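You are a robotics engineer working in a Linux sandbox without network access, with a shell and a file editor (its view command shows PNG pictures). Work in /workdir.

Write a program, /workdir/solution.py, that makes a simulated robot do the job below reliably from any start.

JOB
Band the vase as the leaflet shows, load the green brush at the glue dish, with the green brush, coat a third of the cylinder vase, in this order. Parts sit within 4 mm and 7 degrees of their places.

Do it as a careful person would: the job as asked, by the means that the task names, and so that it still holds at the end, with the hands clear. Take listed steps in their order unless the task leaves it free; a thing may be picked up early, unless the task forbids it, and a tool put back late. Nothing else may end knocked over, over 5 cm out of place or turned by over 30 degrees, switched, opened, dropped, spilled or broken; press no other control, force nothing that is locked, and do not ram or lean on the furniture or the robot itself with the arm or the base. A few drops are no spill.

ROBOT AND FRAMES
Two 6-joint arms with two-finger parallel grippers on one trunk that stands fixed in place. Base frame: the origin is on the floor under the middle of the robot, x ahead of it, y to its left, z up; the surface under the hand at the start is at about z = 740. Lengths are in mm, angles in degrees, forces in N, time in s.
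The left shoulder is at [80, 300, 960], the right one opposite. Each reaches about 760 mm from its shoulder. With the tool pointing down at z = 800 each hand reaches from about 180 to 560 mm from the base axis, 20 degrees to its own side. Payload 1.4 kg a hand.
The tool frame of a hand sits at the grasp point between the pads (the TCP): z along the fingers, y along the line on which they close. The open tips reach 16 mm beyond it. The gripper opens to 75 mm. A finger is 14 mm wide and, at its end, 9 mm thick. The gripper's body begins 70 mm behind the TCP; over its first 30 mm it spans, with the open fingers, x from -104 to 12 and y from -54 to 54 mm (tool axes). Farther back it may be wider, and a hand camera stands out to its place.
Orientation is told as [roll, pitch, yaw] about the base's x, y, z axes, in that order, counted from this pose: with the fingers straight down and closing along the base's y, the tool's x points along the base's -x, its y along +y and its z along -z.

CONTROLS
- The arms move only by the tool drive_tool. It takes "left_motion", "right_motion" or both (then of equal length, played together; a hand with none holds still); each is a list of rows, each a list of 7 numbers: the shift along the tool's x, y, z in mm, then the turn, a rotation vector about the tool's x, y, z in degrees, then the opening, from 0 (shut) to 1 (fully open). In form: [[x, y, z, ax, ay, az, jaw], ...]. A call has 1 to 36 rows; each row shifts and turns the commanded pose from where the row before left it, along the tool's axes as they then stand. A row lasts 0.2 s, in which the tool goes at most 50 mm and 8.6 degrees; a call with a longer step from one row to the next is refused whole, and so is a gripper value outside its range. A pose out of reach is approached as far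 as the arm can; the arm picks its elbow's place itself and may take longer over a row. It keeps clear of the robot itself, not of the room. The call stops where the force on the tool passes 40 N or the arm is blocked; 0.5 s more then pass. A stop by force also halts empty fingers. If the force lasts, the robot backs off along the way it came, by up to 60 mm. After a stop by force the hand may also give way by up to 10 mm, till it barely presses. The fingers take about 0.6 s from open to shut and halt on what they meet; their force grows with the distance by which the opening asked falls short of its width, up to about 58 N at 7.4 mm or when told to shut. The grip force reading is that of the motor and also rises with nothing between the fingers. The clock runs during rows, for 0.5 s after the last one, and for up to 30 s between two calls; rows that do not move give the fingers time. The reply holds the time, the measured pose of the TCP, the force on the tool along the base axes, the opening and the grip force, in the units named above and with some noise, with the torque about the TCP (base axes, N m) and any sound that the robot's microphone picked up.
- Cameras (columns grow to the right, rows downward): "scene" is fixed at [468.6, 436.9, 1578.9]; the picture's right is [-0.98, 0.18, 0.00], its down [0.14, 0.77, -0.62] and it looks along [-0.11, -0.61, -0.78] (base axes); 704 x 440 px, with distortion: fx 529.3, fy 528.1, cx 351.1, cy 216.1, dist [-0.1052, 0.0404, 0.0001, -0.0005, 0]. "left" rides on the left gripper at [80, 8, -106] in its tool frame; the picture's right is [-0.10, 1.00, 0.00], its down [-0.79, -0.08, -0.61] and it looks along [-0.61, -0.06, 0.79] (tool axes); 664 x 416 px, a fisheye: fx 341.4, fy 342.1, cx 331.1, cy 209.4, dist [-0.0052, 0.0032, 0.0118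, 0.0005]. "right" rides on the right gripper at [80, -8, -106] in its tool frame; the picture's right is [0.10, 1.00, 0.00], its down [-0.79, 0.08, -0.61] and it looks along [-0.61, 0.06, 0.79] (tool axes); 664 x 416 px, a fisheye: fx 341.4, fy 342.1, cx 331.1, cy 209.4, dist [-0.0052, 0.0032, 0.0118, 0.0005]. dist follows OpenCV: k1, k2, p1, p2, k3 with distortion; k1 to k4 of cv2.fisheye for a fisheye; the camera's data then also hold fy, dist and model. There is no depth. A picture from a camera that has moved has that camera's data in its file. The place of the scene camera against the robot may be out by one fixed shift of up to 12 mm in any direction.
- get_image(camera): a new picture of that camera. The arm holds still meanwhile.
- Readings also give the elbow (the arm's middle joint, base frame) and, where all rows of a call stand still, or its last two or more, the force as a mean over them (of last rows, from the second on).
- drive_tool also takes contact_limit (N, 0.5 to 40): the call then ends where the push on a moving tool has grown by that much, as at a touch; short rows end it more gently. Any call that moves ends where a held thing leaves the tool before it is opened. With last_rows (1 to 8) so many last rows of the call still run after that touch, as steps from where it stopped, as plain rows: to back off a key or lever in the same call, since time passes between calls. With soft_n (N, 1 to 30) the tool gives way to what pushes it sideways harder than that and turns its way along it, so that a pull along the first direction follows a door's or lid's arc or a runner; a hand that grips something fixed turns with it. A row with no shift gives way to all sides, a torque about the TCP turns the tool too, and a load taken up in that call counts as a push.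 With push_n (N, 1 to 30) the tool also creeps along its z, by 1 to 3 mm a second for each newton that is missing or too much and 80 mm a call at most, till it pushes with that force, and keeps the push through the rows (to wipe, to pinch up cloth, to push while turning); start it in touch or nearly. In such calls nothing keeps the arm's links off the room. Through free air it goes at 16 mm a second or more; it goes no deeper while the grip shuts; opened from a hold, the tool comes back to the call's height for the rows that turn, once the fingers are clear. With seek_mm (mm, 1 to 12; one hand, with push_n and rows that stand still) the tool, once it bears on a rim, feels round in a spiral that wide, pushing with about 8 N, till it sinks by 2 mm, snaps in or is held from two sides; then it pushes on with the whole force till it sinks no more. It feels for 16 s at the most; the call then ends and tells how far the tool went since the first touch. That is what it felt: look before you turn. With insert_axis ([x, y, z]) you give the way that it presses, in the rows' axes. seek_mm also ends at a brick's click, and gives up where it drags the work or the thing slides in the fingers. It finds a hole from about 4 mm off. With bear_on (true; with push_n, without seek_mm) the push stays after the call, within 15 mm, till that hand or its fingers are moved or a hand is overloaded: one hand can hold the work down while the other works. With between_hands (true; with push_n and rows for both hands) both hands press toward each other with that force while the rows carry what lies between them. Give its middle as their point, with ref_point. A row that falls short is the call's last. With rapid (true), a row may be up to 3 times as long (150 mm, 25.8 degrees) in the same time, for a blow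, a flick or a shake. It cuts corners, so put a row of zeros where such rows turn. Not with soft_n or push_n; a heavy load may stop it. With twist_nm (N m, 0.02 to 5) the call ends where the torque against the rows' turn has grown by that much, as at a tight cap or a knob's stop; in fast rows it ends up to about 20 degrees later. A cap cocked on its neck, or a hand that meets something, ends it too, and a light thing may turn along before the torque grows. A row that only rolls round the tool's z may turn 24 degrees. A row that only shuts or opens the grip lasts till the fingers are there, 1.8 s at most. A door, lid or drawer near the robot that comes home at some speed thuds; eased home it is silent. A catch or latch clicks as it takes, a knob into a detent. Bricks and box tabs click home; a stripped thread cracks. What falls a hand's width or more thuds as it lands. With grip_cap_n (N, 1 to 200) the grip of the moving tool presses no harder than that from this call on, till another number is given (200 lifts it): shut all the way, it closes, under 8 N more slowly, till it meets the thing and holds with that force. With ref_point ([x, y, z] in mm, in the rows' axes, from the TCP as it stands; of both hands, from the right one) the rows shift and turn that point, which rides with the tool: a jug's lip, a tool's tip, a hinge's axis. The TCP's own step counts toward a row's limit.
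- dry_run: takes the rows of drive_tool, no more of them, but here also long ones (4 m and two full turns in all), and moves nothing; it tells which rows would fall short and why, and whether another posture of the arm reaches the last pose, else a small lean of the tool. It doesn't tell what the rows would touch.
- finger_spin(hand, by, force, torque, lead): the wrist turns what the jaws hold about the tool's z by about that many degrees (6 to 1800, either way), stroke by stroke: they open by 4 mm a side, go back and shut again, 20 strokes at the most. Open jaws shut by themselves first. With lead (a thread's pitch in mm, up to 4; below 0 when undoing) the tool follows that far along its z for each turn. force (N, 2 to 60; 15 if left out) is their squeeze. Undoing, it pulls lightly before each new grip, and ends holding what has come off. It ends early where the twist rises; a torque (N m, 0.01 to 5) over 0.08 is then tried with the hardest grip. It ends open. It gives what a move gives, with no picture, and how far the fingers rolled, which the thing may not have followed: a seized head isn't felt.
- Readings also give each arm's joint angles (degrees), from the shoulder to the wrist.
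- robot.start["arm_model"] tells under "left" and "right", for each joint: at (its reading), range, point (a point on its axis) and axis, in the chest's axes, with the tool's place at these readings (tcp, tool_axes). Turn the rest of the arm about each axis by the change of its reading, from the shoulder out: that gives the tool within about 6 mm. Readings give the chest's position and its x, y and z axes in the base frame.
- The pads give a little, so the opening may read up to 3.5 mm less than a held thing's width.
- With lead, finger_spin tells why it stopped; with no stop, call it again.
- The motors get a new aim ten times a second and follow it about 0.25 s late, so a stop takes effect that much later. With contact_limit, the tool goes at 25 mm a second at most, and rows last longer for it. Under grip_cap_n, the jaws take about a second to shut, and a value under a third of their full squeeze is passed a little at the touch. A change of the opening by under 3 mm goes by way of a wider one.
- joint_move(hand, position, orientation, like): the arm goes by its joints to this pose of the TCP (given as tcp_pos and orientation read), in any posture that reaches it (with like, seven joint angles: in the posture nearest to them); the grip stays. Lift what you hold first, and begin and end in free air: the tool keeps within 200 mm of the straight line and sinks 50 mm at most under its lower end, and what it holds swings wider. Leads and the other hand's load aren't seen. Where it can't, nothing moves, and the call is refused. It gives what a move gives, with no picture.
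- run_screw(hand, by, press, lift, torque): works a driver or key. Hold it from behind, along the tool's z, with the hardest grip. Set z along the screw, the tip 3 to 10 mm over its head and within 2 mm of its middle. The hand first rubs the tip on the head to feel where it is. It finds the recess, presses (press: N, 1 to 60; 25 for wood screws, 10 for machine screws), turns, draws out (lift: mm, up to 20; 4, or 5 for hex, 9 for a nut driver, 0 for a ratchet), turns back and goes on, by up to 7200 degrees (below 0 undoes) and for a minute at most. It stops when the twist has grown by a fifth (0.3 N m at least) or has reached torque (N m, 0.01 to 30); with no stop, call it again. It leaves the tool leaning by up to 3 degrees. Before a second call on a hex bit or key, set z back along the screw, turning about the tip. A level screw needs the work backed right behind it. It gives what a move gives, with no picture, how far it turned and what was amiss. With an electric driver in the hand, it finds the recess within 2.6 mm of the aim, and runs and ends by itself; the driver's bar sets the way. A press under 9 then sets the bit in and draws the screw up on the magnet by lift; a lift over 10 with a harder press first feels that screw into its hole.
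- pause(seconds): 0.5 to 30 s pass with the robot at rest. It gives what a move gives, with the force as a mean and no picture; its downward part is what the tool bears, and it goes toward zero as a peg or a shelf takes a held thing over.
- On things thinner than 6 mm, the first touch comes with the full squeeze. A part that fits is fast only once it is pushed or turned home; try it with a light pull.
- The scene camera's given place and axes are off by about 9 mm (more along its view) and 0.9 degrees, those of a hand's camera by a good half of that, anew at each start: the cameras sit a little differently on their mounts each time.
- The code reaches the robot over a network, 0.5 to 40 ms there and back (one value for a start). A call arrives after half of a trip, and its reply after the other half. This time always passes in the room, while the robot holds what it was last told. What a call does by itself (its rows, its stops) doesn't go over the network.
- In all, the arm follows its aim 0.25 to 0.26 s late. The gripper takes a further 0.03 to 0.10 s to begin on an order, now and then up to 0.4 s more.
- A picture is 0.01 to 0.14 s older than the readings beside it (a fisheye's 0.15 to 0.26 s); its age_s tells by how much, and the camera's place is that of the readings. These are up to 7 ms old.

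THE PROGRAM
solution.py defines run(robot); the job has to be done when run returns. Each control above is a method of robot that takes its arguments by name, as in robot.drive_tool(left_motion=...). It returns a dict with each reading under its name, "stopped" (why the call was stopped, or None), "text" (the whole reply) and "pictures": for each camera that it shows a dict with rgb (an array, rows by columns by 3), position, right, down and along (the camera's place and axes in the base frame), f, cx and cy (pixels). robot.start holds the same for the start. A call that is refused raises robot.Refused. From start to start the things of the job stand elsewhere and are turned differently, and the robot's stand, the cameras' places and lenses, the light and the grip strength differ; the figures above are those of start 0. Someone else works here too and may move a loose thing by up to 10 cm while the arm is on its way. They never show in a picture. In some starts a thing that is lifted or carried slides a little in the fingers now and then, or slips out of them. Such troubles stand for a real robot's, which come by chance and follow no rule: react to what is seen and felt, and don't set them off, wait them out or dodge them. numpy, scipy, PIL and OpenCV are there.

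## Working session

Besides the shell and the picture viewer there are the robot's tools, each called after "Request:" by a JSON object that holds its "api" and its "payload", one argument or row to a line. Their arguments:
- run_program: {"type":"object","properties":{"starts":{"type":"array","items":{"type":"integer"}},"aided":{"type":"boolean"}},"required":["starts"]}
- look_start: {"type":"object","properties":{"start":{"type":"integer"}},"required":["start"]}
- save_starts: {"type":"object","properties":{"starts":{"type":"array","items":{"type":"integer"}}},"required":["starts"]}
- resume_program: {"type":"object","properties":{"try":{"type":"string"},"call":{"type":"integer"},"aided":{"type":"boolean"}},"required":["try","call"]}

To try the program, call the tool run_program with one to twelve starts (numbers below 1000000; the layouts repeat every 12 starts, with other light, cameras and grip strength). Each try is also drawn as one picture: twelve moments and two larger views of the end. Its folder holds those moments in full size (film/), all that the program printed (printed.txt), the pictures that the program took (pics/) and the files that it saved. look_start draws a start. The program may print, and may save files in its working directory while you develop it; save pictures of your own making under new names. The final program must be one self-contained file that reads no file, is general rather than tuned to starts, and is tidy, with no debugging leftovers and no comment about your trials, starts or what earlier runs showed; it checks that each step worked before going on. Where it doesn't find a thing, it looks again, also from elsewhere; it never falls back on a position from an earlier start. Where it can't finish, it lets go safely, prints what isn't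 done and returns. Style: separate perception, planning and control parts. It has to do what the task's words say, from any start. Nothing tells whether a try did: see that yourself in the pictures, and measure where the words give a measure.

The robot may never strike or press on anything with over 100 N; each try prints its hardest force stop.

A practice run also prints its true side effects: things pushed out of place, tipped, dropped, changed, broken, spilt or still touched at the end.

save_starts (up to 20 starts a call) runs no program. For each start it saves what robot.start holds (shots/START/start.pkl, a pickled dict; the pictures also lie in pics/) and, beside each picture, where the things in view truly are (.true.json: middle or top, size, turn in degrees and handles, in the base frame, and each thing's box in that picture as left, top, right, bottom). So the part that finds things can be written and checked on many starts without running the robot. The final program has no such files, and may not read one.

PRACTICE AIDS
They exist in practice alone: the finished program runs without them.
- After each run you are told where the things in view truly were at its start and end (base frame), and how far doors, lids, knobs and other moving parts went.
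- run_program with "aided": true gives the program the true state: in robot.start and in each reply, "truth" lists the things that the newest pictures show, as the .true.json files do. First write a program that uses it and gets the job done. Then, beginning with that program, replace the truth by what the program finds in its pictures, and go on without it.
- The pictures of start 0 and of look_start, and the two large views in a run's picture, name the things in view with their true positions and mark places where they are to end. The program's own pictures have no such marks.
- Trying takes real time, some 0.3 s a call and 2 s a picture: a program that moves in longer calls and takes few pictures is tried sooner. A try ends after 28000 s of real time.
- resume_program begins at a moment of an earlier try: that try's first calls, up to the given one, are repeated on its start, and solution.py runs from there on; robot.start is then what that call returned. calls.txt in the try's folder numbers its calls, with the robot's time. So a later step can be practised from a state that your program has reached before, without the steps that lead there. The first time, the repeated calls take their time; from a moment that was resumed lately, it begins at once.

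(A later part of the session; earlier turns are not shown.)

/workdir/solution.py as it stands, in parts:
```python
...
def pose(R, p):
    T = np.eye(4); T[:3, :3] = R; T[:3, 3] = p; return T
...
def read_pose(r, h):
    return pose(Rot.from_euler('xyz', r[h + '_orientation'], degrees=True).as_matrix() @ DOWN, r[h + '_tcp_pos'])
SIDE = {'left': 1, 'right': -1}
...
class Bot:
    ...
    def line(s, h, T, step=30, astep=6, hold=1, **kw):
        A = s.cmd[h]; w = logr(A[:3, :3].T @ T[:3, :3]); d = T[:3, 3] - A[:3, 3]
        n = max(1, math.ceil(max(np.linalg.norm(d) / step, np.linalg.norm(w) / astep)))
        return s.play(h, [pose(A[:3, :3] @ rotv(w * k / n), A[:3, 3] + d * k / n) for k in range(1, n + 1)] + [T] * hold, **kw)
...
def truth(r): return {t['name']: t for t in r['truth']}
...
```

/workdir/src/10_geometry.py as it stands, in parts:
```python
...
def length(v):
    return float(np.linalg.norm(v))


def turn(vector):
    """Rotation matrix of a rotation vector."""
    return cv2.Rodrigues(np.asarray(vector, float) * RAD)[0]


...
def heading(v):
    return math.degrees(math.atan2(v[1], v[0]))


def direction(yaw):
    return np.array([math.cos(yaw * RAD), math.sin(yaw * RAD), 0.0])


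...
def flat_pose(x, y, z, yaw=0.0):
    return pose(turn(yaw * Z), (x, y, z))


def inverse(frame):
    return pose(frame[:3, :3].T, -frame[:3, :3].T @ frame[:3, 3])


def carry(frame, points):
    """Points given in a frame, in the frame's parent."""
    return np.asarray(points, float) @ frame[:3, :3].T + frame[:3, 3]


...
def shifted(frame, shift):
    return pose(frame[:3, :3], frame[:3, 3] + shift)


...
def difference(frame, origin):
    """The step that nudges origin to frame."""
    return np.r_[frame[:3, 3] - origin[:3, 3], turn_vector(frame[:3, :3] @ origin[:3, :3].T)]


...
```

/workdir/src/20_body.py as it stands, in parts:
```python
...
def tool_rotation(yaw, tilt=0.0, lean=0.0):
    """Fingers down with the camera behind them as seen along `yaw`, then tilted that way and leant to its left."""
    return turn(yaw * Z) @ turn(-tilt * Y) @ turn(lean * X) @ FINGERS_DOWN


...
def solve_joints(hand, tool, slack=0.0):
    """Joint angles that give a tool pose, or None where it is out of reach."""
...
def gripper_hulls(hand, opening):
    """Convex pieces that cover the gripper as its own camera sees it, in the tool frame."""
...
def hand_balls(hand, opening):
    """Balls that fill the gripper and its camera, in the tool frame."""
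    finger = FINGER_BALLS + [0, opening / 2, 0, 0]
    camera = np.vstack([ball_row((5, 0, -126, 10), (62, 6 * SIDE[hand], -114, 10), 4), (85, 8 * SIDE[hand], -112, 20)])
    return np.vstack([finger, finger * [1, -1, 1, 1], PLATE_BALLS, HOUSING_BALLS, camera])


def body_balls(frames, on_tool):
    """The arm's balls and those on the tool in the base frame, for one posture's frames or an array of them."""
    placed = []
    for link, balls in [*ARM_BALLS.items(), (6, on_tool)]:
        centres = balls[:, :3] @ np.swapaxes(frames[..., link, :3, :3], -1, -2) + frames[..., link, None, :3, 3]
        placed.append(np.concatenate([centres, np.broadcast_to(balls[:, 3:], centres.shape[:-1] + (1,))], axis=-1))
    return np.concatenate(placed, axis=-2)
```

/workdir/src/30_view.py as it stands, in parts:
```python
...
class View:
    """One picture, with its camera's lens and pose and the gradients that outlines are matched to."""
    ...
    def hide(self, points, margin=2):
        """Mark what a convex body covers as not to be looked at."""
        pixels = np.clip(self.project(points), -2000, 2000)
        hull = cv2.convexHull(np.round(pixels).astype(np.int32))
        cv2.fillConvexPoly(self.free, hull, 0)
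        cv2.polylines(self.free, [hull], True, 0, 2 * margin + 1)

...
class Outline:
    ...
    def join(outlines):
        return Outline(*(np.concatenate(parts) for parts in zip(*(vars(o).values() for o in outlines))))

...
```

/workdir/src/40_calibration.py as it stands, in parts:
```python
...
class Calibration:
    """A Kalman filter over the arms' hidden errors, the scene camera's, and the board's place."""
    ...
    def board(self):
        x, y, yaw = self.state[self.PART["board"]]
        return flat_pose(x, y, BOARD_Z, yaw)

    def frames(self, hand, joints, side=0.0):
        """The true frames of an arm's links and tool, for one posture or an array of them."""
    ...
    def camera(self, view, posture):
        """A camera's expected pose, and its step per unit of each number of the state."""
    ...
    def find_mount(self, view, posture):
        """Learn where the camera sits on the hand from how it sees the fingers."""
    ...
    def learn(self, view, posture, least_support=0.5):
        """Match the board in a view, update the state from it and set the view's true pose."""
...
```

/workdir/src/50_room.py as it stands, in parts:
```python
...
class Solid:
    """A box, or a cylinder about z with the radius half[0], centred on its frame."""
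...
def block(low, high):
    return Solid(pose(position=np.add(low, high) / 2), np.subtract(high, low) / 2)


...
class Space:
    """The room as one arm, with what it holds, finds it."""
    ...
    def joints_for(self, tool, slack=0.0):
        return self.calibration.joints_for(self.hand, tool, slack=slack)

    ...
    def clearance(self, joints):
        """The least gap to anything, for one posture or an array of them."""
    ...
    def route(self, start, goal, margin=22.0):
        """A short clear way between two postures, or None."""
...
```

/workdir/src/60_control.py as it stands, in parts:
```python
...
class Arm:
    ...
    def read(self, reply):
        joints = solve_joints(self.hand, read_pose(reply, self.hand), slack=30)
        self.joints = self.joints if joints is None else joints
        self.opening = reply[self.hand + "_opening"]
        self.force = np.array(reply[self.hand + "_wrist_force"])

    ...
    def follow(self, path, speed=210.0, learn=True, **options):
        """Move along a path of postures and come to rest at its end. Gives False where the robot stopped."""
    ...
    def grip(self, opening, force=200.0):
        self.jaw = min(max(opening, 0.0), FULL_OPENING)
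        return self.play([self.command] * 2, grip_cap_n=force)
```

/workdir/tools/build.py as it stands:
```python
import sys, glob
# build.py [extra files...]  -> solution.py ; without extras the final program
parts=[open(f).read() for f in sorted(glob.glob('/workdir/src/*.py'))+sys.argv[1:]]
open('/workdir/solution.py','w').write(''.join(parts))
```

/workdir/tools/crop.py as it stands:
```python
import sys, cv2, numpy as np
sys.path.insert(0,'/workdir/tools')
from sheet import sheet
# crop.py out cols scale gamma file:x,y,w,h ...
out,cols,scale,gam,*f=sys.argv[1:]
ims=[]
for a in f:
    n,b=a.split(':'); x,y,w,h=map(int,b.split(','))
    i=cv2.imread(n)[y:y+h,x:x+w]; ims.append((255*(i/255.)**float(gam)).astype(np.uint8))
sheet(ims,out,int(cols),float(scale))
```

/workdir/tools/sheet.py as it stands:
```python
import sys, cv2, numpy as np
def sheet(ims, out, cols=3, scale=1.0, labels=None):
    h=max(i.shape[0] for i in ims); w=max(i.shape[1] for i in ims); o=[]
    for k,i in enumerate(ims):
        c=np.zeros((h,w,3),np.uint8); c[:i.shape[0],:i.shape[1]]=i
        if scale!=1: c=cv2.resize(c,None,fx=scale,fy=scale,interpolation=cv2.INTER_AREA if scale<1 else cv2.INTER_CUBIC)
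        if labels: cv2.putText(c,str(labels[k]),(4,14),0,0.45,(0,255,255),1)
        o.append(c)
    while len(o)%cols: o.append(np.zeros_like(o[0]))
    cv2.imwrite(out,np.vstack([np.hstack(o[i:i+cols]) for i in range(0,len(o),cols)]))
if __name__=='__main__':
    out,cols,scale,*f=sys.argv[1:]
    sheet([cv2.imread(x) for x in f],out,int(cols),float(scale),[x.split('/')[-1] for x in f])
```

```bash
cd /workdir && cat > exp/rig.py <<'EOF'


import pickle, os, time
np.set_printoptions(precision=2, suppress=True, linewidth=200)
class Logged:
    def __init__(s, robot, count=0): s.robot = robot; s.start = robot.start; s.Refused = robot.Refused; s.count = count; s.log = []; s.truth = {}; s.take(robot.start)
    def take(s, r):
        for t in r.get('truth', []): s.truth[t['name']] = t
    def __getattr__(s, name):
        def call(**kw):
            r = getattr(s.robot, name)(**kw); s.count += 1; s.take(r)
            s.log.append((s.count, name, kw, {k: v for k, v in r.items() if k != 'pictures'}))
            if r.get('stopped'): print('   STOP', s.count, r['stopped'])
            return r
        return call
class Rig:
    def __init__(s, robot):
        s.robot = Logged(robot); ls = []; s.arms = {h: Arm(s.robot, h, ls) for h in HANDS}; s.cal = Calibration(); s.shots = []
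        B = s.robot.truth['vase project board']; s.cal.state[54:] = B['centre'][:2] + [B['yaw']]; s.cal.covariance[54:, 54:] = np.eye(3) * .1
        for h in HANDS: s.cal.find_mount(View(robot.start['pictures'][h]), s.arms[h].posture)
        s.held = {h: np.zeros((0, 4)) for h in HANDS}
    def save(s, name=None):
        pickle.dump((s.shots, s.robot.log, s.cal.__dict__), open('shots.pkl', 'wb'))
        st = dict(cal=s.cal.__dict__, held=s.held, truth=s.robot.truth, count=s.robot.count, keep=getattr(s, 'keep', {}), arms={h: {k: v for k, v in vars(a).items() if k not in ('robot', 'listeners')} for h, a in s.arms.items()})
        pickle.dump(st, open(f'state_{s.robot.count}.pkl', 'wb')); print('saved', name, s.robot.count)
    @staticmethod
    def load(robot, path):
        st = pickle.load(open(path, 'rb')); s = Rig.__new__(Rig); s.robot = Logged(robot, st['count']); s.robot.truth.update(st['truth']); ls = []; s.arms = {}
        for h in HANDS: a = s.arms[h] = Arm.__new__(Arm); vars(a).update(st['arms'][h], robot=s.robot, listeners=ls); ls.append(a.read)
        s.cal = Calibration(); vars(s.cal).update(st['cal']); s.held = st['held']; s.shots = []; s.keep = st['keep']; return s
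    def thing(s, n):
        t = next(t for k, t in s.robot.truth.items() if n in k.split()[-1] or k.startswith(n) and n != 'vase'); return flat_pose(*t['centre'], t['yaw']), np.array(t['size'])
    def solids(s, skip=()):
        out = [TABLE, block((-200, -110, -8), (200, 110, 0)).at(s.cal.board)]
        for n in ('pedestal', 'vase', 'wide', 'lipped', 'brush', 'dish'):
            if n in skip: continue
            F, size = s.thing(n); out.append(Solid(F, size / 2, n not in ('brush', 'dish')))
        F, size = s.thing('leaflet'); out.append(Solid(F @ pose(turn(54 * X)) @ pose(position=-100 * Z), np.array([210, 165, 100.])))
        return out
    def space(s, h, skip=()):
        o = s.arms[OTHER[h]]; other = body_balls(s.cal.frames(o.hand, o.joints), np.vstack([hand_balls(o.hand, o.opening), s.held[o.hand]]))
        return Space(s.cal, h, np.vstack([hand_balls(h, s.arms[h].opening), s.held[h]]), s.solids(skip), other)
    def tool(s, h): return s.cal.tool(s.arms[h].posture)
    def go(s, h, T, skip=()):
        sp = s.space(h, skip); q = sp.joints_for(T); assert q is not None, 'unreachable'
        p = sp.route(s.arms[h].joints, q); assert p is not None, f'no route {sp.clearance(q)}'
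        s.arms[h].follow(p); print('go', h, difference(s.tool(h), T), 'joint err', s.arms[h].joints - q)
    def slide(s, h, T, speed=50, **kw):
        p = s.space(h).line(s.arms[h].joints, T, 3); assert p is not None, 'no line'
        ok = s.arms[h].follow(p, speed, **kw); print('slide', h, difference(s.tool(h), T), 'joint err', s.arms[h].joints - p[-1], 'F', s.arms[h].force); return ok
    def look(s, c, label=''):
        r = s.robot.get_image(camera=c); v = View(r['pictures'][c]); P = None if c == 'scene' else s.arms[c].posture
        if P:
            v.pose = s.cal.camera(v, P)[0]
            for hull in gripper_hulls(c, P.opening): v.hide(carry(s.tool(c), hull))
        ok = s.cal.learn(v, P)
        s.shots.append(dict(n=s.robot.count, cam=c, label=label, pose=v.pose, ok=ok, postures={h: vars(a.posture) for h, a in s.arms.items()}, tools={h: s.tool(h) for h in HANDS}, mount=dict(s.cal.mount), truth=r.get('truth'))); print('look', s.robot.count, c, label, ok)
        return v
    def survey(s, h):
        B = s.cal.board[:3, 3]; n = 0
        for off, yaw, tilt in (((-40, 40, 250), -10, 10), ((-30, 90, 200), -60, 0)):
            T = pose(tool_rotation(heading(B - [60, 300 * SIDE[h], 0]) + yaw * SIDE[h], tilt), B + np.multiply(off, [1, SIDE[h], 1])); s.go(h, T); s.look(h, 'survey')
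    def park(s, h): s.go(h, pose(tool_rotation(0), (330, 330 * SIDE[h], 960)))
EOF
cat > exp/e4.py <<'EOF'
def run(robot):
    g = Rig(robot); h = 'left'
    try:
        g.survey(h)
        F, _ = g.thing('brush'); yaw = heading(F[:3, 0]); G = pose(tool_rotation(yaw, 30), carry(F, (-10, 0, 9)))
        g.arms[h].grip(40); g.go(h, shifted(G, 60 * Z)); g.look(h, 'above brush'); g.slide(h, shifted(G, 12 * Z)); g.slide(h, G, 30); g.look(h, 'at brush')
        g.arms[h].grip(0, 30); print('opening', g.arms[h].opening); B = inverse(g.tool(h)) @ F; g.keep = dict(B=B); g.look(h, 'gripped')
        g.slide(h, shifted(G, 90 * Z), 100); g.look(h, 'lifted'); g.held[h] = np.c_[carry(B, np.linspace(-100, 100, 14)[:, None] * X), np.full(14, 8)]
        D, _ = g.thing('dish'); tip = B @ pose(position=106 * X)
        def at(p, yaw, slope): return pose(turn(yaw * Z) @ turn(slope * Y), p) @ inverse(tip)
        yaw = heading(D[:3, 3] - [60, 300, 0]); p = D[:3, 3] * [1, 1, 0] - 8 * direction(yaw)
        g.go(h, at(p + 810 * Z, yaw, 30), ['brush']); g.look(h, 'above dish')
        g.save('above dish')
        for z in (766, 760, 755, 750, 746):
            g.slide(h, at(p + z * Z, yaw, 30), 30); g.look(h, f'dip {z}'); print(g.robot.truth['green brush'], g.robot.truth['glue dish'])
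        g.slide(h, at(p + 810 * Z, yaw, 30), 50); g.look(h, 'loaded'); g.look('scene'); g.save('loaded')
        V, _ = g.thing('vase'); yaw = heading(V[:3, 3] - [60, 300, 0]); c = V[:3, 3] * [1, 1, 0]; d = direction(yaw)
        g.go(h, at(c - 60 * d + 830 * Z, yaw, 30), ['brush']); g.look(h, 'before vase')
        for r in (29, 25, 22, 19):
            g.slide(h, at(c - r * d + 790 * Z, yaw, 30), 30); g.look(h, f'touch {r}'); print(g.robot.truth['cylinder vase'])
        g.slide(h, at(c - 19 * d + 850 * Z, yaw, 30), 30); g.look(h, 'stroked'); print(g.robot.truth['cylinder vase'])
        g.slide(h, at(c - 70 * d + 860 * Z, yaw, 30), 50); g.look(h, 'after'); g.look('scene'); print(g.robot.log[-3][3]['text'][-600:])
    finally:
        g.save('end')
EOF
python tools/build.py exp/rig.py exp/e4.py
cat > tools/fake.py <<'EOF'
# kinematic stand-in for the robot: checks that a program runs (no physics, start pictures only)
import sys, pickle, os
exec(open('/workdir/solution.py').read())
import json
class Fake:
    class Refused(Exception): pass
    def __init__(s, i):
        s.start = pickle.load(open(f'/workdir/shots/{i}/start.pkl', 'rb')); th = {}
        for c in ['scene', 'left', 'right']:
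            for k in range(i % 12, 32, 12):
                for t in json.load(open(f'/workdir/shots/{k}/pics/000_{c}.true.json'))['things']: th[t['name']] = t
        s.start['truth'] = list(th.values()); s.T = {h: read_pose(s.start, h) for h in HANDS}; s.r = dict(s.start); s.t = 0; s.pics = 0; s.calls = 0
    def drive_tool(s, **kw):
        for h in HANDS:
            rows = kw.get(h + '_motion') or []; assert len(rows) <= 36
            for r in rows:
                assert length(r[:3]) <= 50 and length(r[3:6]) <= 8.6 and 0 <= r[6] <= 1, r
                s.T[h] = s.T[h] @ pose(turn(r[3:6]), r[:3]); s.r[h + '_opening'] = r[6] * 75; s.t += .2
            s.r[h + '_tcp_pos'] = s.T[h][:3, 3].tolist(); s.r[h + '_orientation'] = Rotation.from_matrix(s.T[h][:3, :3] @ FINGERS_DOWN).as_euler('xyz', degrees=True).tolist()
        s.t += .5; s.calls += 1; return dict(s.r)
    def get_image(s, camera):
        s.pics += 1; p = dict(s.start['pictures'][camera]); p['rgb'] = p['rgb'] * 0 + 100; return dict(pictures={camera: p}, truth=s.start['truth'])
if __name__ == '__main__':
    os.makedirs('/tmp/fake', exist_ok=True); os.chdir('/tmp/fake'); f = Fake(int(sys.argv[1])); run(f); print('time', f.t, 'calls', f.calls, 'pics', f.pics)
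EOF
time python tools/fake.py 7 2>&1 | cut -c1-150 | tail -30
```

```text
saved end 0
Traceback (most recent call last):
  File "/workdir/tools/fake.py", line 24, in <module>
    os.makedirs('/tmp/fake', exist_ok=True); os.chdir('/tmp/fake'); f = Fake(int(sys.argv[1])); run(f); print('time', f.t, 'calls', f.calls, 'pics', f
                                                                                                ~~~^^^
  File "<string>", line 914, in run
  File "<string>", line 909, in survey
  File "<string>", line 892, in go
AssertionError: unreachable
real	0m1.377s
user	0m1.646s
sys	0m0.157s
```

```bash
cd /workdir && python - <<'EOF'
exec(open('/workdir/tools/dev.py').read())
for z in (760,820,880,950,980,1020,1060):
    out=[]
    for tilt in (-20,-10,0,10,20,30,45,60,75,90):
        r=[r for r in range(60,800,5) if solve_joints('right',pose(tool_rotation(0,tilt),(60+r,-300,z))) is not None]
        out.append(f'{tilt}:{r[0]}-{r[-1]}' if r else f'{tilt}:-')
    print(z,' '.join(out))
EOF
```

```text
760 -20:60-400 -10:60-445 0:75-485 10:120-530 20:160-570 30:205-615 45:270-670 60:325-715 75:470-745 90:595-750
820 -20:60-380 -10:60-435 0:60-480 10:60-520 20:100-565 30:160-605 45:250-665 60:315-720 75:410-750 90:565-765
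880 -20:60-340 -10:60-400 0:60-460 10:60-505 20:60-545 30:60-590 45:130-655 60:280-710 75:345-750 90:515-770
950 -20:60-240 -10:60-330 0:60-410 10:60-470 20:60-520 30:60-565 45:90-635 60:165-695 75:290-745 90:365-770
980 -20:- -10:105-270 0:75-370 10:65-445 20:60-500 30:60-550 45:90-620 60:145-685 75:210-740 90:350-770
1020 -20:- -10:- 0:170-280 10:110-400 20:85-475 30:70-525 45:90-600 60:125-670 75:190-725 90:285-760
1060 -20:- -10:- 0:- 10:205-305 20:130-430 30:95-495 45:90-575 60:125-650 75:155-710 90:220-750
```

```bash
cd /workdir && sed -i 's/(((-40, 40, 250), -10, 10), ((-30, 90, 200), -60, 0))/(((-50, 40, 250), -10, 22), ((-60, 90, 200), -60, 5))/' exp/rig.py && python tools/build.py exp/rig.py exp/e4.py && time python tools/fake.py 7 2>&1 | cut -c1-150 | grep -v '^look\|^{' | tail -30
```

```text
go left [ 0.06 -0.18  3.74 -0.37 -0.34 -0.02] joint err [-0.11 -0.4  -0.24  0.17  0.19  0.2 ]
go left [-1.21  1.22 -5.06  0.57  0.71  0.14] joint err [0.17 0.59 0.35 0.08 0.09 0.1 ]
go left [-0.91  0.23 -1.89  0.15  0.19  0.08] joint err [ 0.08  0.25  0.17 -0.28  0.09  0.05]
slide left [-0.67  0.44 -0.9   0.24  0.08  0.06] joint err [-0.06  0.13  0.08 -0.13 -0.14 -0.09] F [0.6 0.5 1. ]
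slide left [-0.65  0.07 -0.29  0.15  0.09  0.07] joint err [-0.03  0.06  0.04 -0.06  0.04 -0.01] F [0.6 0.5 1. ]
opening 0.0
slide left [ 2.05 -1.53  5.03 -0.27 -0.69  0.04] joint err [ 0.03 -0.65 -0.4   0.27 -0.09  0.02] F [0.6 0.5 1. ]
saved end 14
Traceback (most recent call last):
  File "/workdir/tools/fake.py", line 24, in <module>
    os.makedirs('/tmp/fake', exist_ok=True); os.chdir('/tmp/fake'); f = Fake(int(sys.argv[1])); run(f); print('time', f.t, 'calls', f.calls, 'pics', f
                                                                                                ~~~^^^
  File "<string>", line 922, in run
  File "<string>", line 892, in go
AssertionError: unreachable
real	0m2.883s
user	0m3.524s
sys	0m0.320s
```

```bash
cd /workdir && sed -i 's/at(p + 810 \* Z, yaw, 30)/at(p + 810 * Z, yaw, 22)/g; s/at(p + z \* Z, yaw, 30)/at(p + z * Z, yaw, 27)/' exp/e4.py && python tools/build.py exp/rig.py exp/e4.py && time python tools/fake.py 7 2>&1 | cut -c1-150 | grep -v '^look\|^{\|^slide' | tail -8
```

```text
right_opening: 74.8
right_finger_force: 0.0
right_joint angles: [0.4, 8.0, 0.0, 118.7, 53.2, 90.2, -0.6]
right_elbow: [114.3, -298.4, 1219.9]
chest position: [0.1, -0.0, 960.0]
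chest axes: [[1.0, 0.0, 0.0], [0.0, 1.0, 0.0], [0.0, 0.0, 1.0]]
saved end 44
time 46.800000000000104 calls 22 pics 22
real	0m4.894s
user	0m7.014s
sys	0m0.627s
```

Request:
{"api": "run_program", "payload": {
  "starts": [7],
  "aided": true
}}

```text
start 7: the program ran to its end; ended at 55 s after 44 calls; force stops 0; side effects: dressed brush is still touched; picture: runs/009_start7/film.png
truly, at the start (base frame, mm): glass pedestal middle [437.0, -150.0, 780.0], turned -127.0 degrees; cylinder vase middle [508.0, 60.0, 820.0], turned 118.0 degrees; wide rhinestone band middle [311.0, -85.0, 758.0], turned -135.0 degrees; lipped rhinestone band middle [346.0, -225.0, 753.0], turned -23.0 degrees; green brush middle [330.0, 69.0, 746.0], turned -138.0 degrees; glue dish middle [626.0, 211.0, 753.0], turned 42.0 degrees; vase leaflet middle [628.0, -203.0, 873.0], turned -135.0 degrees; vase project board middle [445.0, -14.0, 756.0], turned -135.0 degrees; teal ribbon spool middle [354.0, -714.0, 754.0], turned -135.0 degrees
truly, at the end (base frame, mm): glass pedestal middle [437.0, -150.0, 780.0], turned -127.0 degrees; cylinder vase middle [509.0, 60.0, 820.0], turned 117.0 degrees; wide rhinestone band middle [311.0, -85.0, 758.0], turned -135.0 degrees; lipped rhinestone band middle [346.0, -225.0, 753.0], turned -23.0 degrees; green brush middle [363.0, 136.0, 915.0], turned -28.0 degrees; glue dish middle [626.0, 211.0, 753.0], turned 42.0 degrees; vase project board middle [445.0, -14.0, 756.0], turned -135.0 degrees; vase leaflet middle [628.0, -203.0, 873.0], turned -135.0 degrees; teal ribbon spool middle [354.0, -714.0, 754.0], turned -135.0 degrees
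0]}
slide left [ 2.38 -0.6   4.82 -0.13 -0.55  0.05] joint err [ 0.13 -0.06 -1.08  0.46 -0.05  0.14] F [1.7 0.2 0.2]
look 28 left loaded True
look 29 scene  True
saved loaded 29
go left [-1.42  0.4  -1.84  0.04  0.3   0.18] joint err [-0.12 -0.01  0.43 -0.24  0.01  0.04]
look 31 left before vase True
slide left [-0.33 -0.08 -0.73 -0.02  0.11 -0.06] joint err [ 0.05  0.11  0.06 -0.11  0.06 -0.1 ] F [-0.7  0.4  0.1]
look 33 left touch 29 True
{'name': 'cylinder vase', 'centre': [508.0, 60.0, 820.0], 'size': [50.0, 50.0, 145.0], 'yaw': 118.0, 'tilt': 0, 'foot_top_z': [748.0, 893.0]}
slide left [ 0.39 -0.54  1.26 -0.03 -0.18  0.22] joint err [ 0.02 -0.07 -0.14  0.14 -0.07 -0.06] F [-1.4  0.4 -0.6]
look 35 left touch 25 True
{'name': 'cylinder vase', 'centre': [508.0, 60.0, 820.0], 'size': [50.0, 50.0, 145.0], 'yaw': 118.0, 'tilt': 0, 'foot_top_z': [748.0, 893.0]}
slide left [-1.21  0.27  0.52  0.22  0.49  0.22] joint err [ 0.04  0.3  -0.47  0.83  0.04 -0.02] F [-1.4 -0.2 -1.9]
look 37 left touch 22 True
{'name': 'cylinder vase', 'centre': [508.0, 60.0, 820.0], 'size': [50.0, 50.0, 145.0], 'yaw': 118.0, 'tilt': 0, 'foot_top_z': [748.0, 893.0]}
slide left [-3.74  1.72  0.16  0.37  0.72  0.22] joint err [ 0.04 -0.12  0.39  0.52  0.02 -0.02] F [-2.8  1.7 -0.4]
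look 39 left touch 19 True
{'name': 'cylinder vase', 'centre': [508.0, 60.0, 820.0], 'size': [50.0, 50.0, 145.0], 'yaw': 117.0, 'tilt': 0, 'foot_top_z': [748.0, 893.0]}
slide left [ 0.81 -1.49 -1.73 -0.05 -0.12  0.12] joint err [ 0.02  0.29 -0.06 -0.25 -0.02 -0.04] F [-0.8 -0.6  0. ]
look 41 left stroked True
{'name': 'cylinder vase', 'centre': [509.0, 60.0, 820.0], 'size': [50.0, 50.0, 145.0], 'yaw': 117.0, 'tilt': 0, 'foot_top_z': [748.0, 893.0]}
slide left [-1.68  0.49  1.29  0.03 -0.09  0.12] joint err [ 0.07 -0.54  0.45 -0.09 -0.03  0.01] F [-0.6  0.5 -1.2]
look 43 left after True
look 44 scene  True
, 0.01, 0.0]
left_opening: 10.7
left_finger_force: 27.6
left_joint angles: [27.6, 28.8, 0.0, 80.3, 73.3, 90.3, 1.1]
left_elbow: [190.9, 234.3, 1190.8]
right_tcp_pos: [305.5, -299.2, 882.7]
right_orientation: [-0.2, -0.1, 1.1]
right_wrist_force: [0.5, -0.1, -0.4]
right_torque: [-0.02, 0.03, 0.0]
right_opening: 74.8
right_finger_force: 0.1
right_joint angles: [0.4, 8.0, 0.0, 118.7, 53.2, 90.2, -0.6]
right_elbow: [114.3, -298.4, 1219.9]
left joints allow a turn about the tool's z of: [120.0, -120.0]
chest position: [0.1, -0.0, 960.0]
chest axes: [[1.0, 0.0, 0.0], [0.0, 1.0, 0.0], [0.0, 0.0, 1.0]]
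saved end 44
```

```bash
cd /workdir && cut -c1-260 runs/009_start7/printed.txt | head -42 | grep -v '^look'; python tools/crop.py viz/a.png 4 1.1 0.9 $(for n in 011 012 014 016 020 022 024 026 028 031 035 037 039 041 043; do f=$(ls runs/009_start7/pics/${n}_left.png 2>/dev/null); [ -n "$f" ] && echo $f:160,130,340,270; done); ls runs/009_start7/pics/*.png | xargs -n1 basename | tr '\n' ' '
```

```text
go left [ 0.77 -0.    2.86 -0.42 -0.19  0.29] joint err [ 0.01 -0.23 -0.29  0.13  0.24 -0.02]
go left [-1.51  1.39 -2.1   0.51  0.36  0.34] joint err [ 0.1   0.19  0.3   0.2  -0.1  -0.17]
go left [-2.29  0.68 -3.36  0.84  0.31 -0.03] joint err [-0.21  0.46  0.13 -0.13 -0.39 -0.25]
slide left [-2.06 -0.6   0.08  0.34  0.11 -0.01] joint err [-0.21 -0.08  0.17 -0.05 -0.08 -0.22] F [-0.5  1.6  0.2]
slide left [-0.78 -0.98  4.53  0.1  -0.13  0.09] joint err [-0.11 -0.74  0.07  0.38  0.   -0.21] F [0.  0.1 3.8]
opening 10.8
slide left [ 0.24 -0.77 -1.46 -0.08 -0.14 -0.28] joint err [ 0.04  0.14  0.06 -0.23  0.01  0.4 ] F [-1.  -0.5 -1.1]
go left [-0.6  -1.94 -3.24 -0.05  0.15 -0.53] joint err [-0.1   0.19  0.47 -0.55  0.01  0.08]
saved above dish 16
slide left [-0.11  0.13  0.23 -0.17 -0.08  0.01] joint err [-0.07 -0.25  0.49 -0.24  0.07 -0.16] F [-2.2  0.5 -0.6]
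{'name': 'green brush', 'centre': [521.0, 225.0, 814.0], 'size': [212.0, 21.0, 12.0], 'yaw': -8.0, 'tilt': 27, 'foot_top_z': [760.0, 868.0]} {'name': 'glue dish', 'centre': [626.0, 211.0, 753.0], 'size': [64.0, 128.0, 26.0], 'yaw': 42.0, 'tilt': 0, 'foot_top_z
slide left [-0.9   0.57 -2.74 -0.12  0.46  0.35] joint err [ 0.02  0.5  -0.22  0.13  0.09 -0.03] F [-1.1  0.1 -0.6]
{'name': 'green brush', 'centre': [521.0, 225.0, 806.0], 'size': [212.0, 21.0, 12.0], 'yaw': -8.0, 'tilt': 28, 'foot_top_z': [751.0, 860.0]} {'name': 'glue dish', 'centre': [626.0, 211.0, 753.0], 'size': [64.0, 128.0, 26.0], 'yaw': 42.0, 'tilt': 0, 'foot_top_z
slide left [-0.07  0.66 -0.78 -0.21 -0.12  0.33] joint err [ 0.05 -0.4   0.86 -0.73  0.08  0.02] F [3.6 0.1 0. ]
{'name': 'green brush', 'centre': [522.0, 225.0, 803.0], 'size': [212.0, 21.0, 12.0], 'yaw': -8.0, 'tilt': 27, 'foot_top_z': [749.0, 856.0]} {'name': 'glue dish', 'centre': [626.0, 211.0, 753.0], 'size': [64.0, 128.0, 26.0], 'yaw': 42.0, 'tilt': 0, 'foot_top_z
slide left [ 1.82 -0.12  3.86 -0.2  -0.43  0.32] joint err [-0.03 -0.12 -0.61  0.24  0.02 -0.05] F [-1.7  0.7 -0.7]
{'name': 'green brush', 'centre': [524.0, 225.0, 802.0], 'size': [212.0, 21.0, 12.0], 'yaw': -8.0, 'tilt': 26, 'foot_top_z': [749.0, 854.0]} {'name': 'glue dish', 'centre': [626.0, 211.0, 753.0], 'size': [64.0, 128.0, 26.0], 'yaw': 42.0, 'tilt': 0, 'foot_top_z
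slide left [ 1.99 -0.92  6.52 -0.19 -0.64  0.19] joint err [-0.11 -0.47 -0.57  0.34 -0.01 -0.02] F [ 0.7 -0.1  0.8]
{'name': 'green brush', 'centre': [524.0, 225.0, 800.0], 'size': [212.0, 21.0, 12.0], 'yaw': -8.0, 'tilt': 26, 'foot_top_z': [749.0, 852.0]} {'name': 'glue dish', 'centre': [626.0, 211.0, 753.0], 'size': [64.0, 128.0, 26.0], 'yaw': 42.0, 'tilt': 0, 'foot_top_z
slide left [ 2.38 -0.6   4.82 -0.13 -0.55  0.05] joint err [ 0.13 -0.06 -1.08  0.46 -0.05  0.14] F [1.7 0.2 0.2]
saved loaded 29
go left [-1.42  0.4  -1.84  0.04  0.3   0.18] joint err [-0.12 -0.01  0.43 -0.24  0.01  0.04]
slide left [-0.33 -0.08 -0.73 -0.02  0.11 -0.06] joint err [ 0.05  0.11  0.06 -0.11  0.06 -0.1 ] F [-0.7  0.4  0.1]
{'name': 'cylinder vase', 'centre': [508.0, 60.0, 820.0], 'size': [50.0, 50.0, 145.0], 'yaw': 118.0, 'tilt': 0, 'foot_top_z': [748.0, 893.0]}
slide left [ 0.39 -0.54  1.26 -0.03 -0.18  0.22] joint err [ 0.02 -0.07 -0.14  0.14 -0.07 -0.06] F [-1.4  0.4 -0.6]
000_left.png 000_right.png 000_scene.png 002_left.png 005_left.png 008_left.png 012_left.png 014_left.png 017_left.png 020_left.png 022_left.png 024_left.png 027_left.png 029_left.png 031_left.png 034_left.png 035_scene.png 037_left.png 040_left.png 042_left.png 044_left.png 046_left.png 049_left.png 051_left.png 052_scene.png 
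```

View /workdir/viz/a.png

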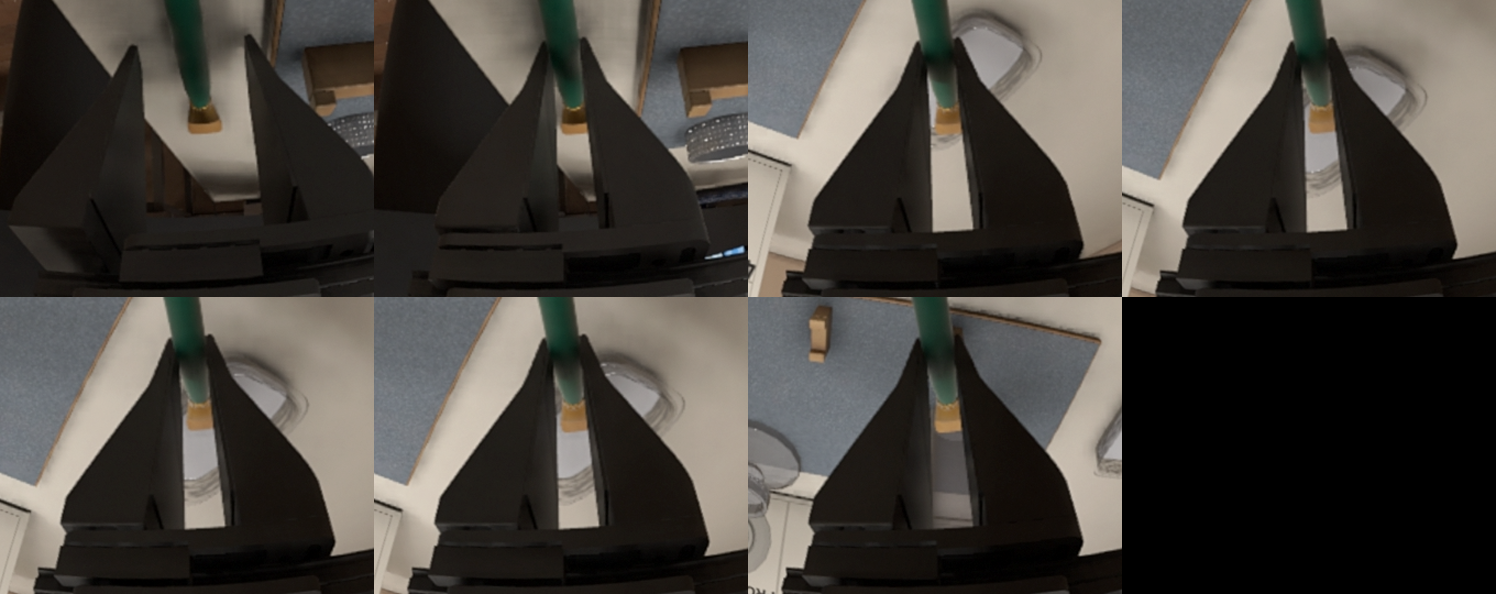

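```bash
cd /workdir && P=runs/009_start7/pics; python tools/crop.py viz/a.png 5 3 0.9 $P/020_left.png:280,190,100,100 $P/031_left.png:280,190,100,100 $P/034_left.png:280,190,100,100 $P/044_left.png:280,190,100,100 $P/051_left.png:280,190,100,100 $P/035_scene.png:250,170,100,100 $P/052_scene.png:290,190,100,100 runs/009_start7/film/$(ls runs/009_start7/film | sed -n 8p):230,150,100,100 runs/009_start7/film/$(ls runs/009_start7/film | sed -n 10p):260,180,100,100 runs/009_start7/film/$(ls runs/009_start7/film | sed -n 12p):260,180,100,100; cat runs/009_start7/calls.txt | tr '\n' ';' | cut -c1-900
```

```text
1 3.6 s drive_tool;2 3.7 s get_image;3 6.9 s drive_tool;4 7.0 s get_image;5 8.3 s drive_tool;6 11.3 s drive_tool;7 11.3 s get_image;8 13.7 s drive_tool;9 15.2 s drive_tool;10 15.3 s get_image;11 17.6 s drive_tool;12 17.6 s get_image;13 20.4 s drive_tool;14 20.4 s get_image;15 26.0 s drive_tool;16 26.0 s get_image;17 28.6 s drive_tool;18 28.6 s get_image;19 30.1 s drive_tool;20 30.2 s get_image;21 31.7 s drive_tool;22 31.8 s get_image;23 33.3 s drive_tool;24 33.3 s get_image;25 35.0 s drive_tool;26 35.0 s get_image;27 37.4 s drive_tool;28 37.4 s get_image;29 37.6 s get_image;30 40.9 s drive_tool;31 40.9 s get_image;32 44.0 s drive_tool;33 44.1 s get_image;34 45.6 s drive_tool;35 45.7 s get_image;36 47.2 s drive_tool;37 47.2 s get_image;38 48.8 s drive_tool;39 48.8 s get_image;40 52.4 s drive_tool;41 52.4 s get_image;42 55.0 s drive_tool;43 55.0 s get_image;44 55.2 s get_image;
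```

View /workdir/viz/a.png

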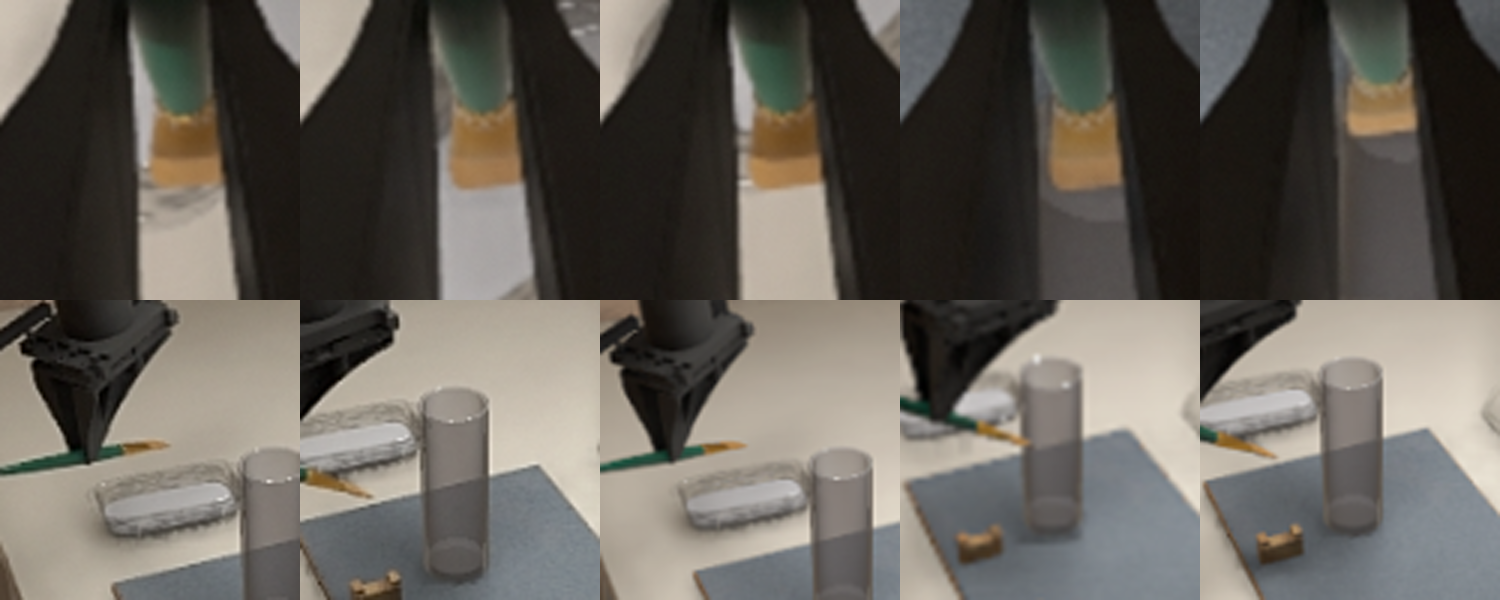

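View /workdir/runs/009_start7/film.png

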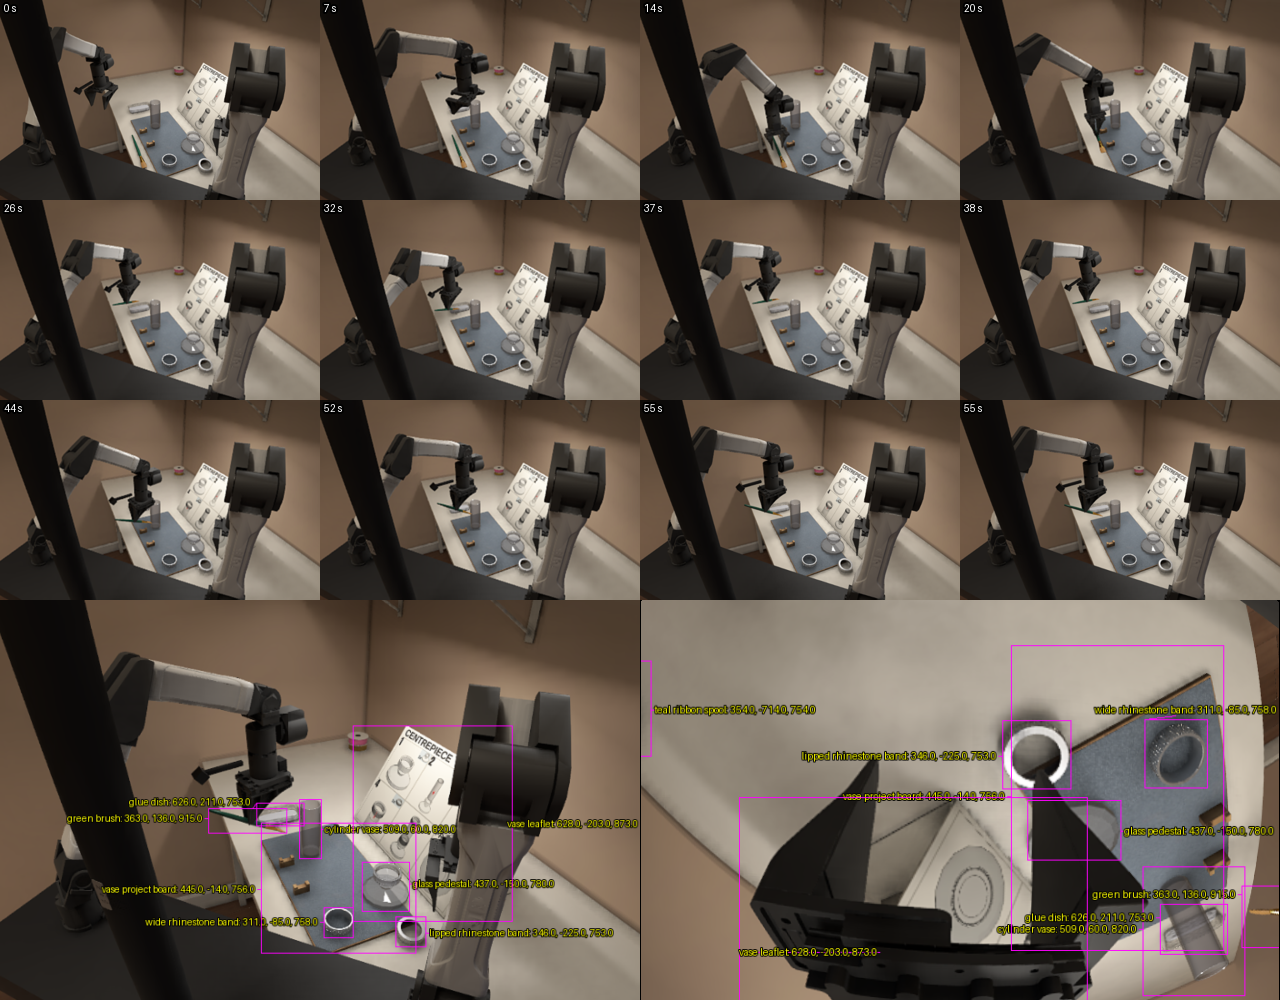

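```bash
cd /workdir && python - <<'EOF'
import cv2,numpy as np,sys
sys.path.insert(0,'tools'); from sheet import sheet
P='runs/009_start7/pics/'
a,b,c=[cv2.imread(P+f).astype(np.float32) for f in ('000_scene.png','035_scene.png','052_scene.png')]
ims=[]
for i in (a,b,c): ims.append(np.clip((i[210:300,270:360]-40)*1.8,0,255).astype(np.uint8))
k=(c[300:400,200:400].mean()/a[300:400,200:400].mean())
ims.append(np.clip(128+6*(c/k-a)[210:300,270:360],0,255).astype(np.uint8))
sheet(ims,'viz/a.png',4,4.2)
for f in ('017','020','031','034','037'):
    i=cv2.imread(P+f+'_left.png'); print(f,i[244:251,334:350].reshape(-1,3).mean(0).round(), i[232:240,334:350].reshape(-1,3).mean(0).round())
EOF
python - <<'EOF'
import pickle
s,log,c=pickle.load(open('/workdir/runs/009_start7/shots.pkl','rb'))
for n,name,kw,r in log:
    extra=[l for l in r['text'].split('\n') if not l.startswith(('left','right','chest','time'))]
    if extra: print(n,name,extra[:3])
print(set(k for *_,r in log for k in r)); print(log[-1][3]['truth'][:2], set(k for *_,r in log for t in r['truth'] for k in t))
EOF
```

```text
017 [ 59. 107. 151.] [11. 33. 54.]
020 [ 70. 116. 158.] [ 36.  75. 110.]
031 [ 73. 112. 152.] [ 48.  93. 131.]
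034 [ 69. 115. 159.] [ 32.  70. 105.]
037 [ 79. 127. 168.] [ 52.  99. 135.]
2 get_image ['taken']
4 get_image ['taken']
7 get_image ['taken']
10 get_image ['taken']
12 get_image ['taken']
14 get_image ['taken']
16 get_image ['taken']
18 get_image ['taken']
20 get_image ['taken']
22 get_image ['taken']
24 get_image ['taken']
26 get_image ['taken']
28 get_image ['taken']
29 get_image ['taken']
31 get_image ['taken']
33 get_image ['taken']
35 get_image ['taken']
37 get_image ['taken']
39 get_image ['taken']
41 get_image ['taken']
43 get_image ['taken']
44 get_image ['taken']
{'text', 'right_finger_force', 'left_mean force', 'chest axes', 'right_elbow', 'stopped', 'right_mean force', 'right_tcp_pos', 'left_opening', 'right_opening', 'left_elbow', 'time_s', 'right_orientation', 'taken', 'right_torque', 'chest position', 'left_joint angles', 'left_torque', "left joints allow a turn about the tool's z of", 'truth', 'left_orientation', 'right_wrist_force', 'left_wrist_force', 'left_tcp_pos', 'right_joint angles', 'left_finger_force'}
[{'name': 'glass pedestal', 'centre': [437.0, -150.0, 780.0], 'size': [104.0, 104.0, 64.0], 'yaw': -127.0, 'tilt': 0, 'foot_top_z': [748.0, 812.0]}, {'name': 'cylinder vase', 'centre': [509.0, 60.0, 820.0], 'size': [50.0, 50.0, 145.0], 'yaw': 117.0, 'tilt': 0, 'foot_top_z': [748.0, 893.0]}] {'name', 'yaw', 'tilt', 'foot_top_z', 'centre', 'size'}
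```

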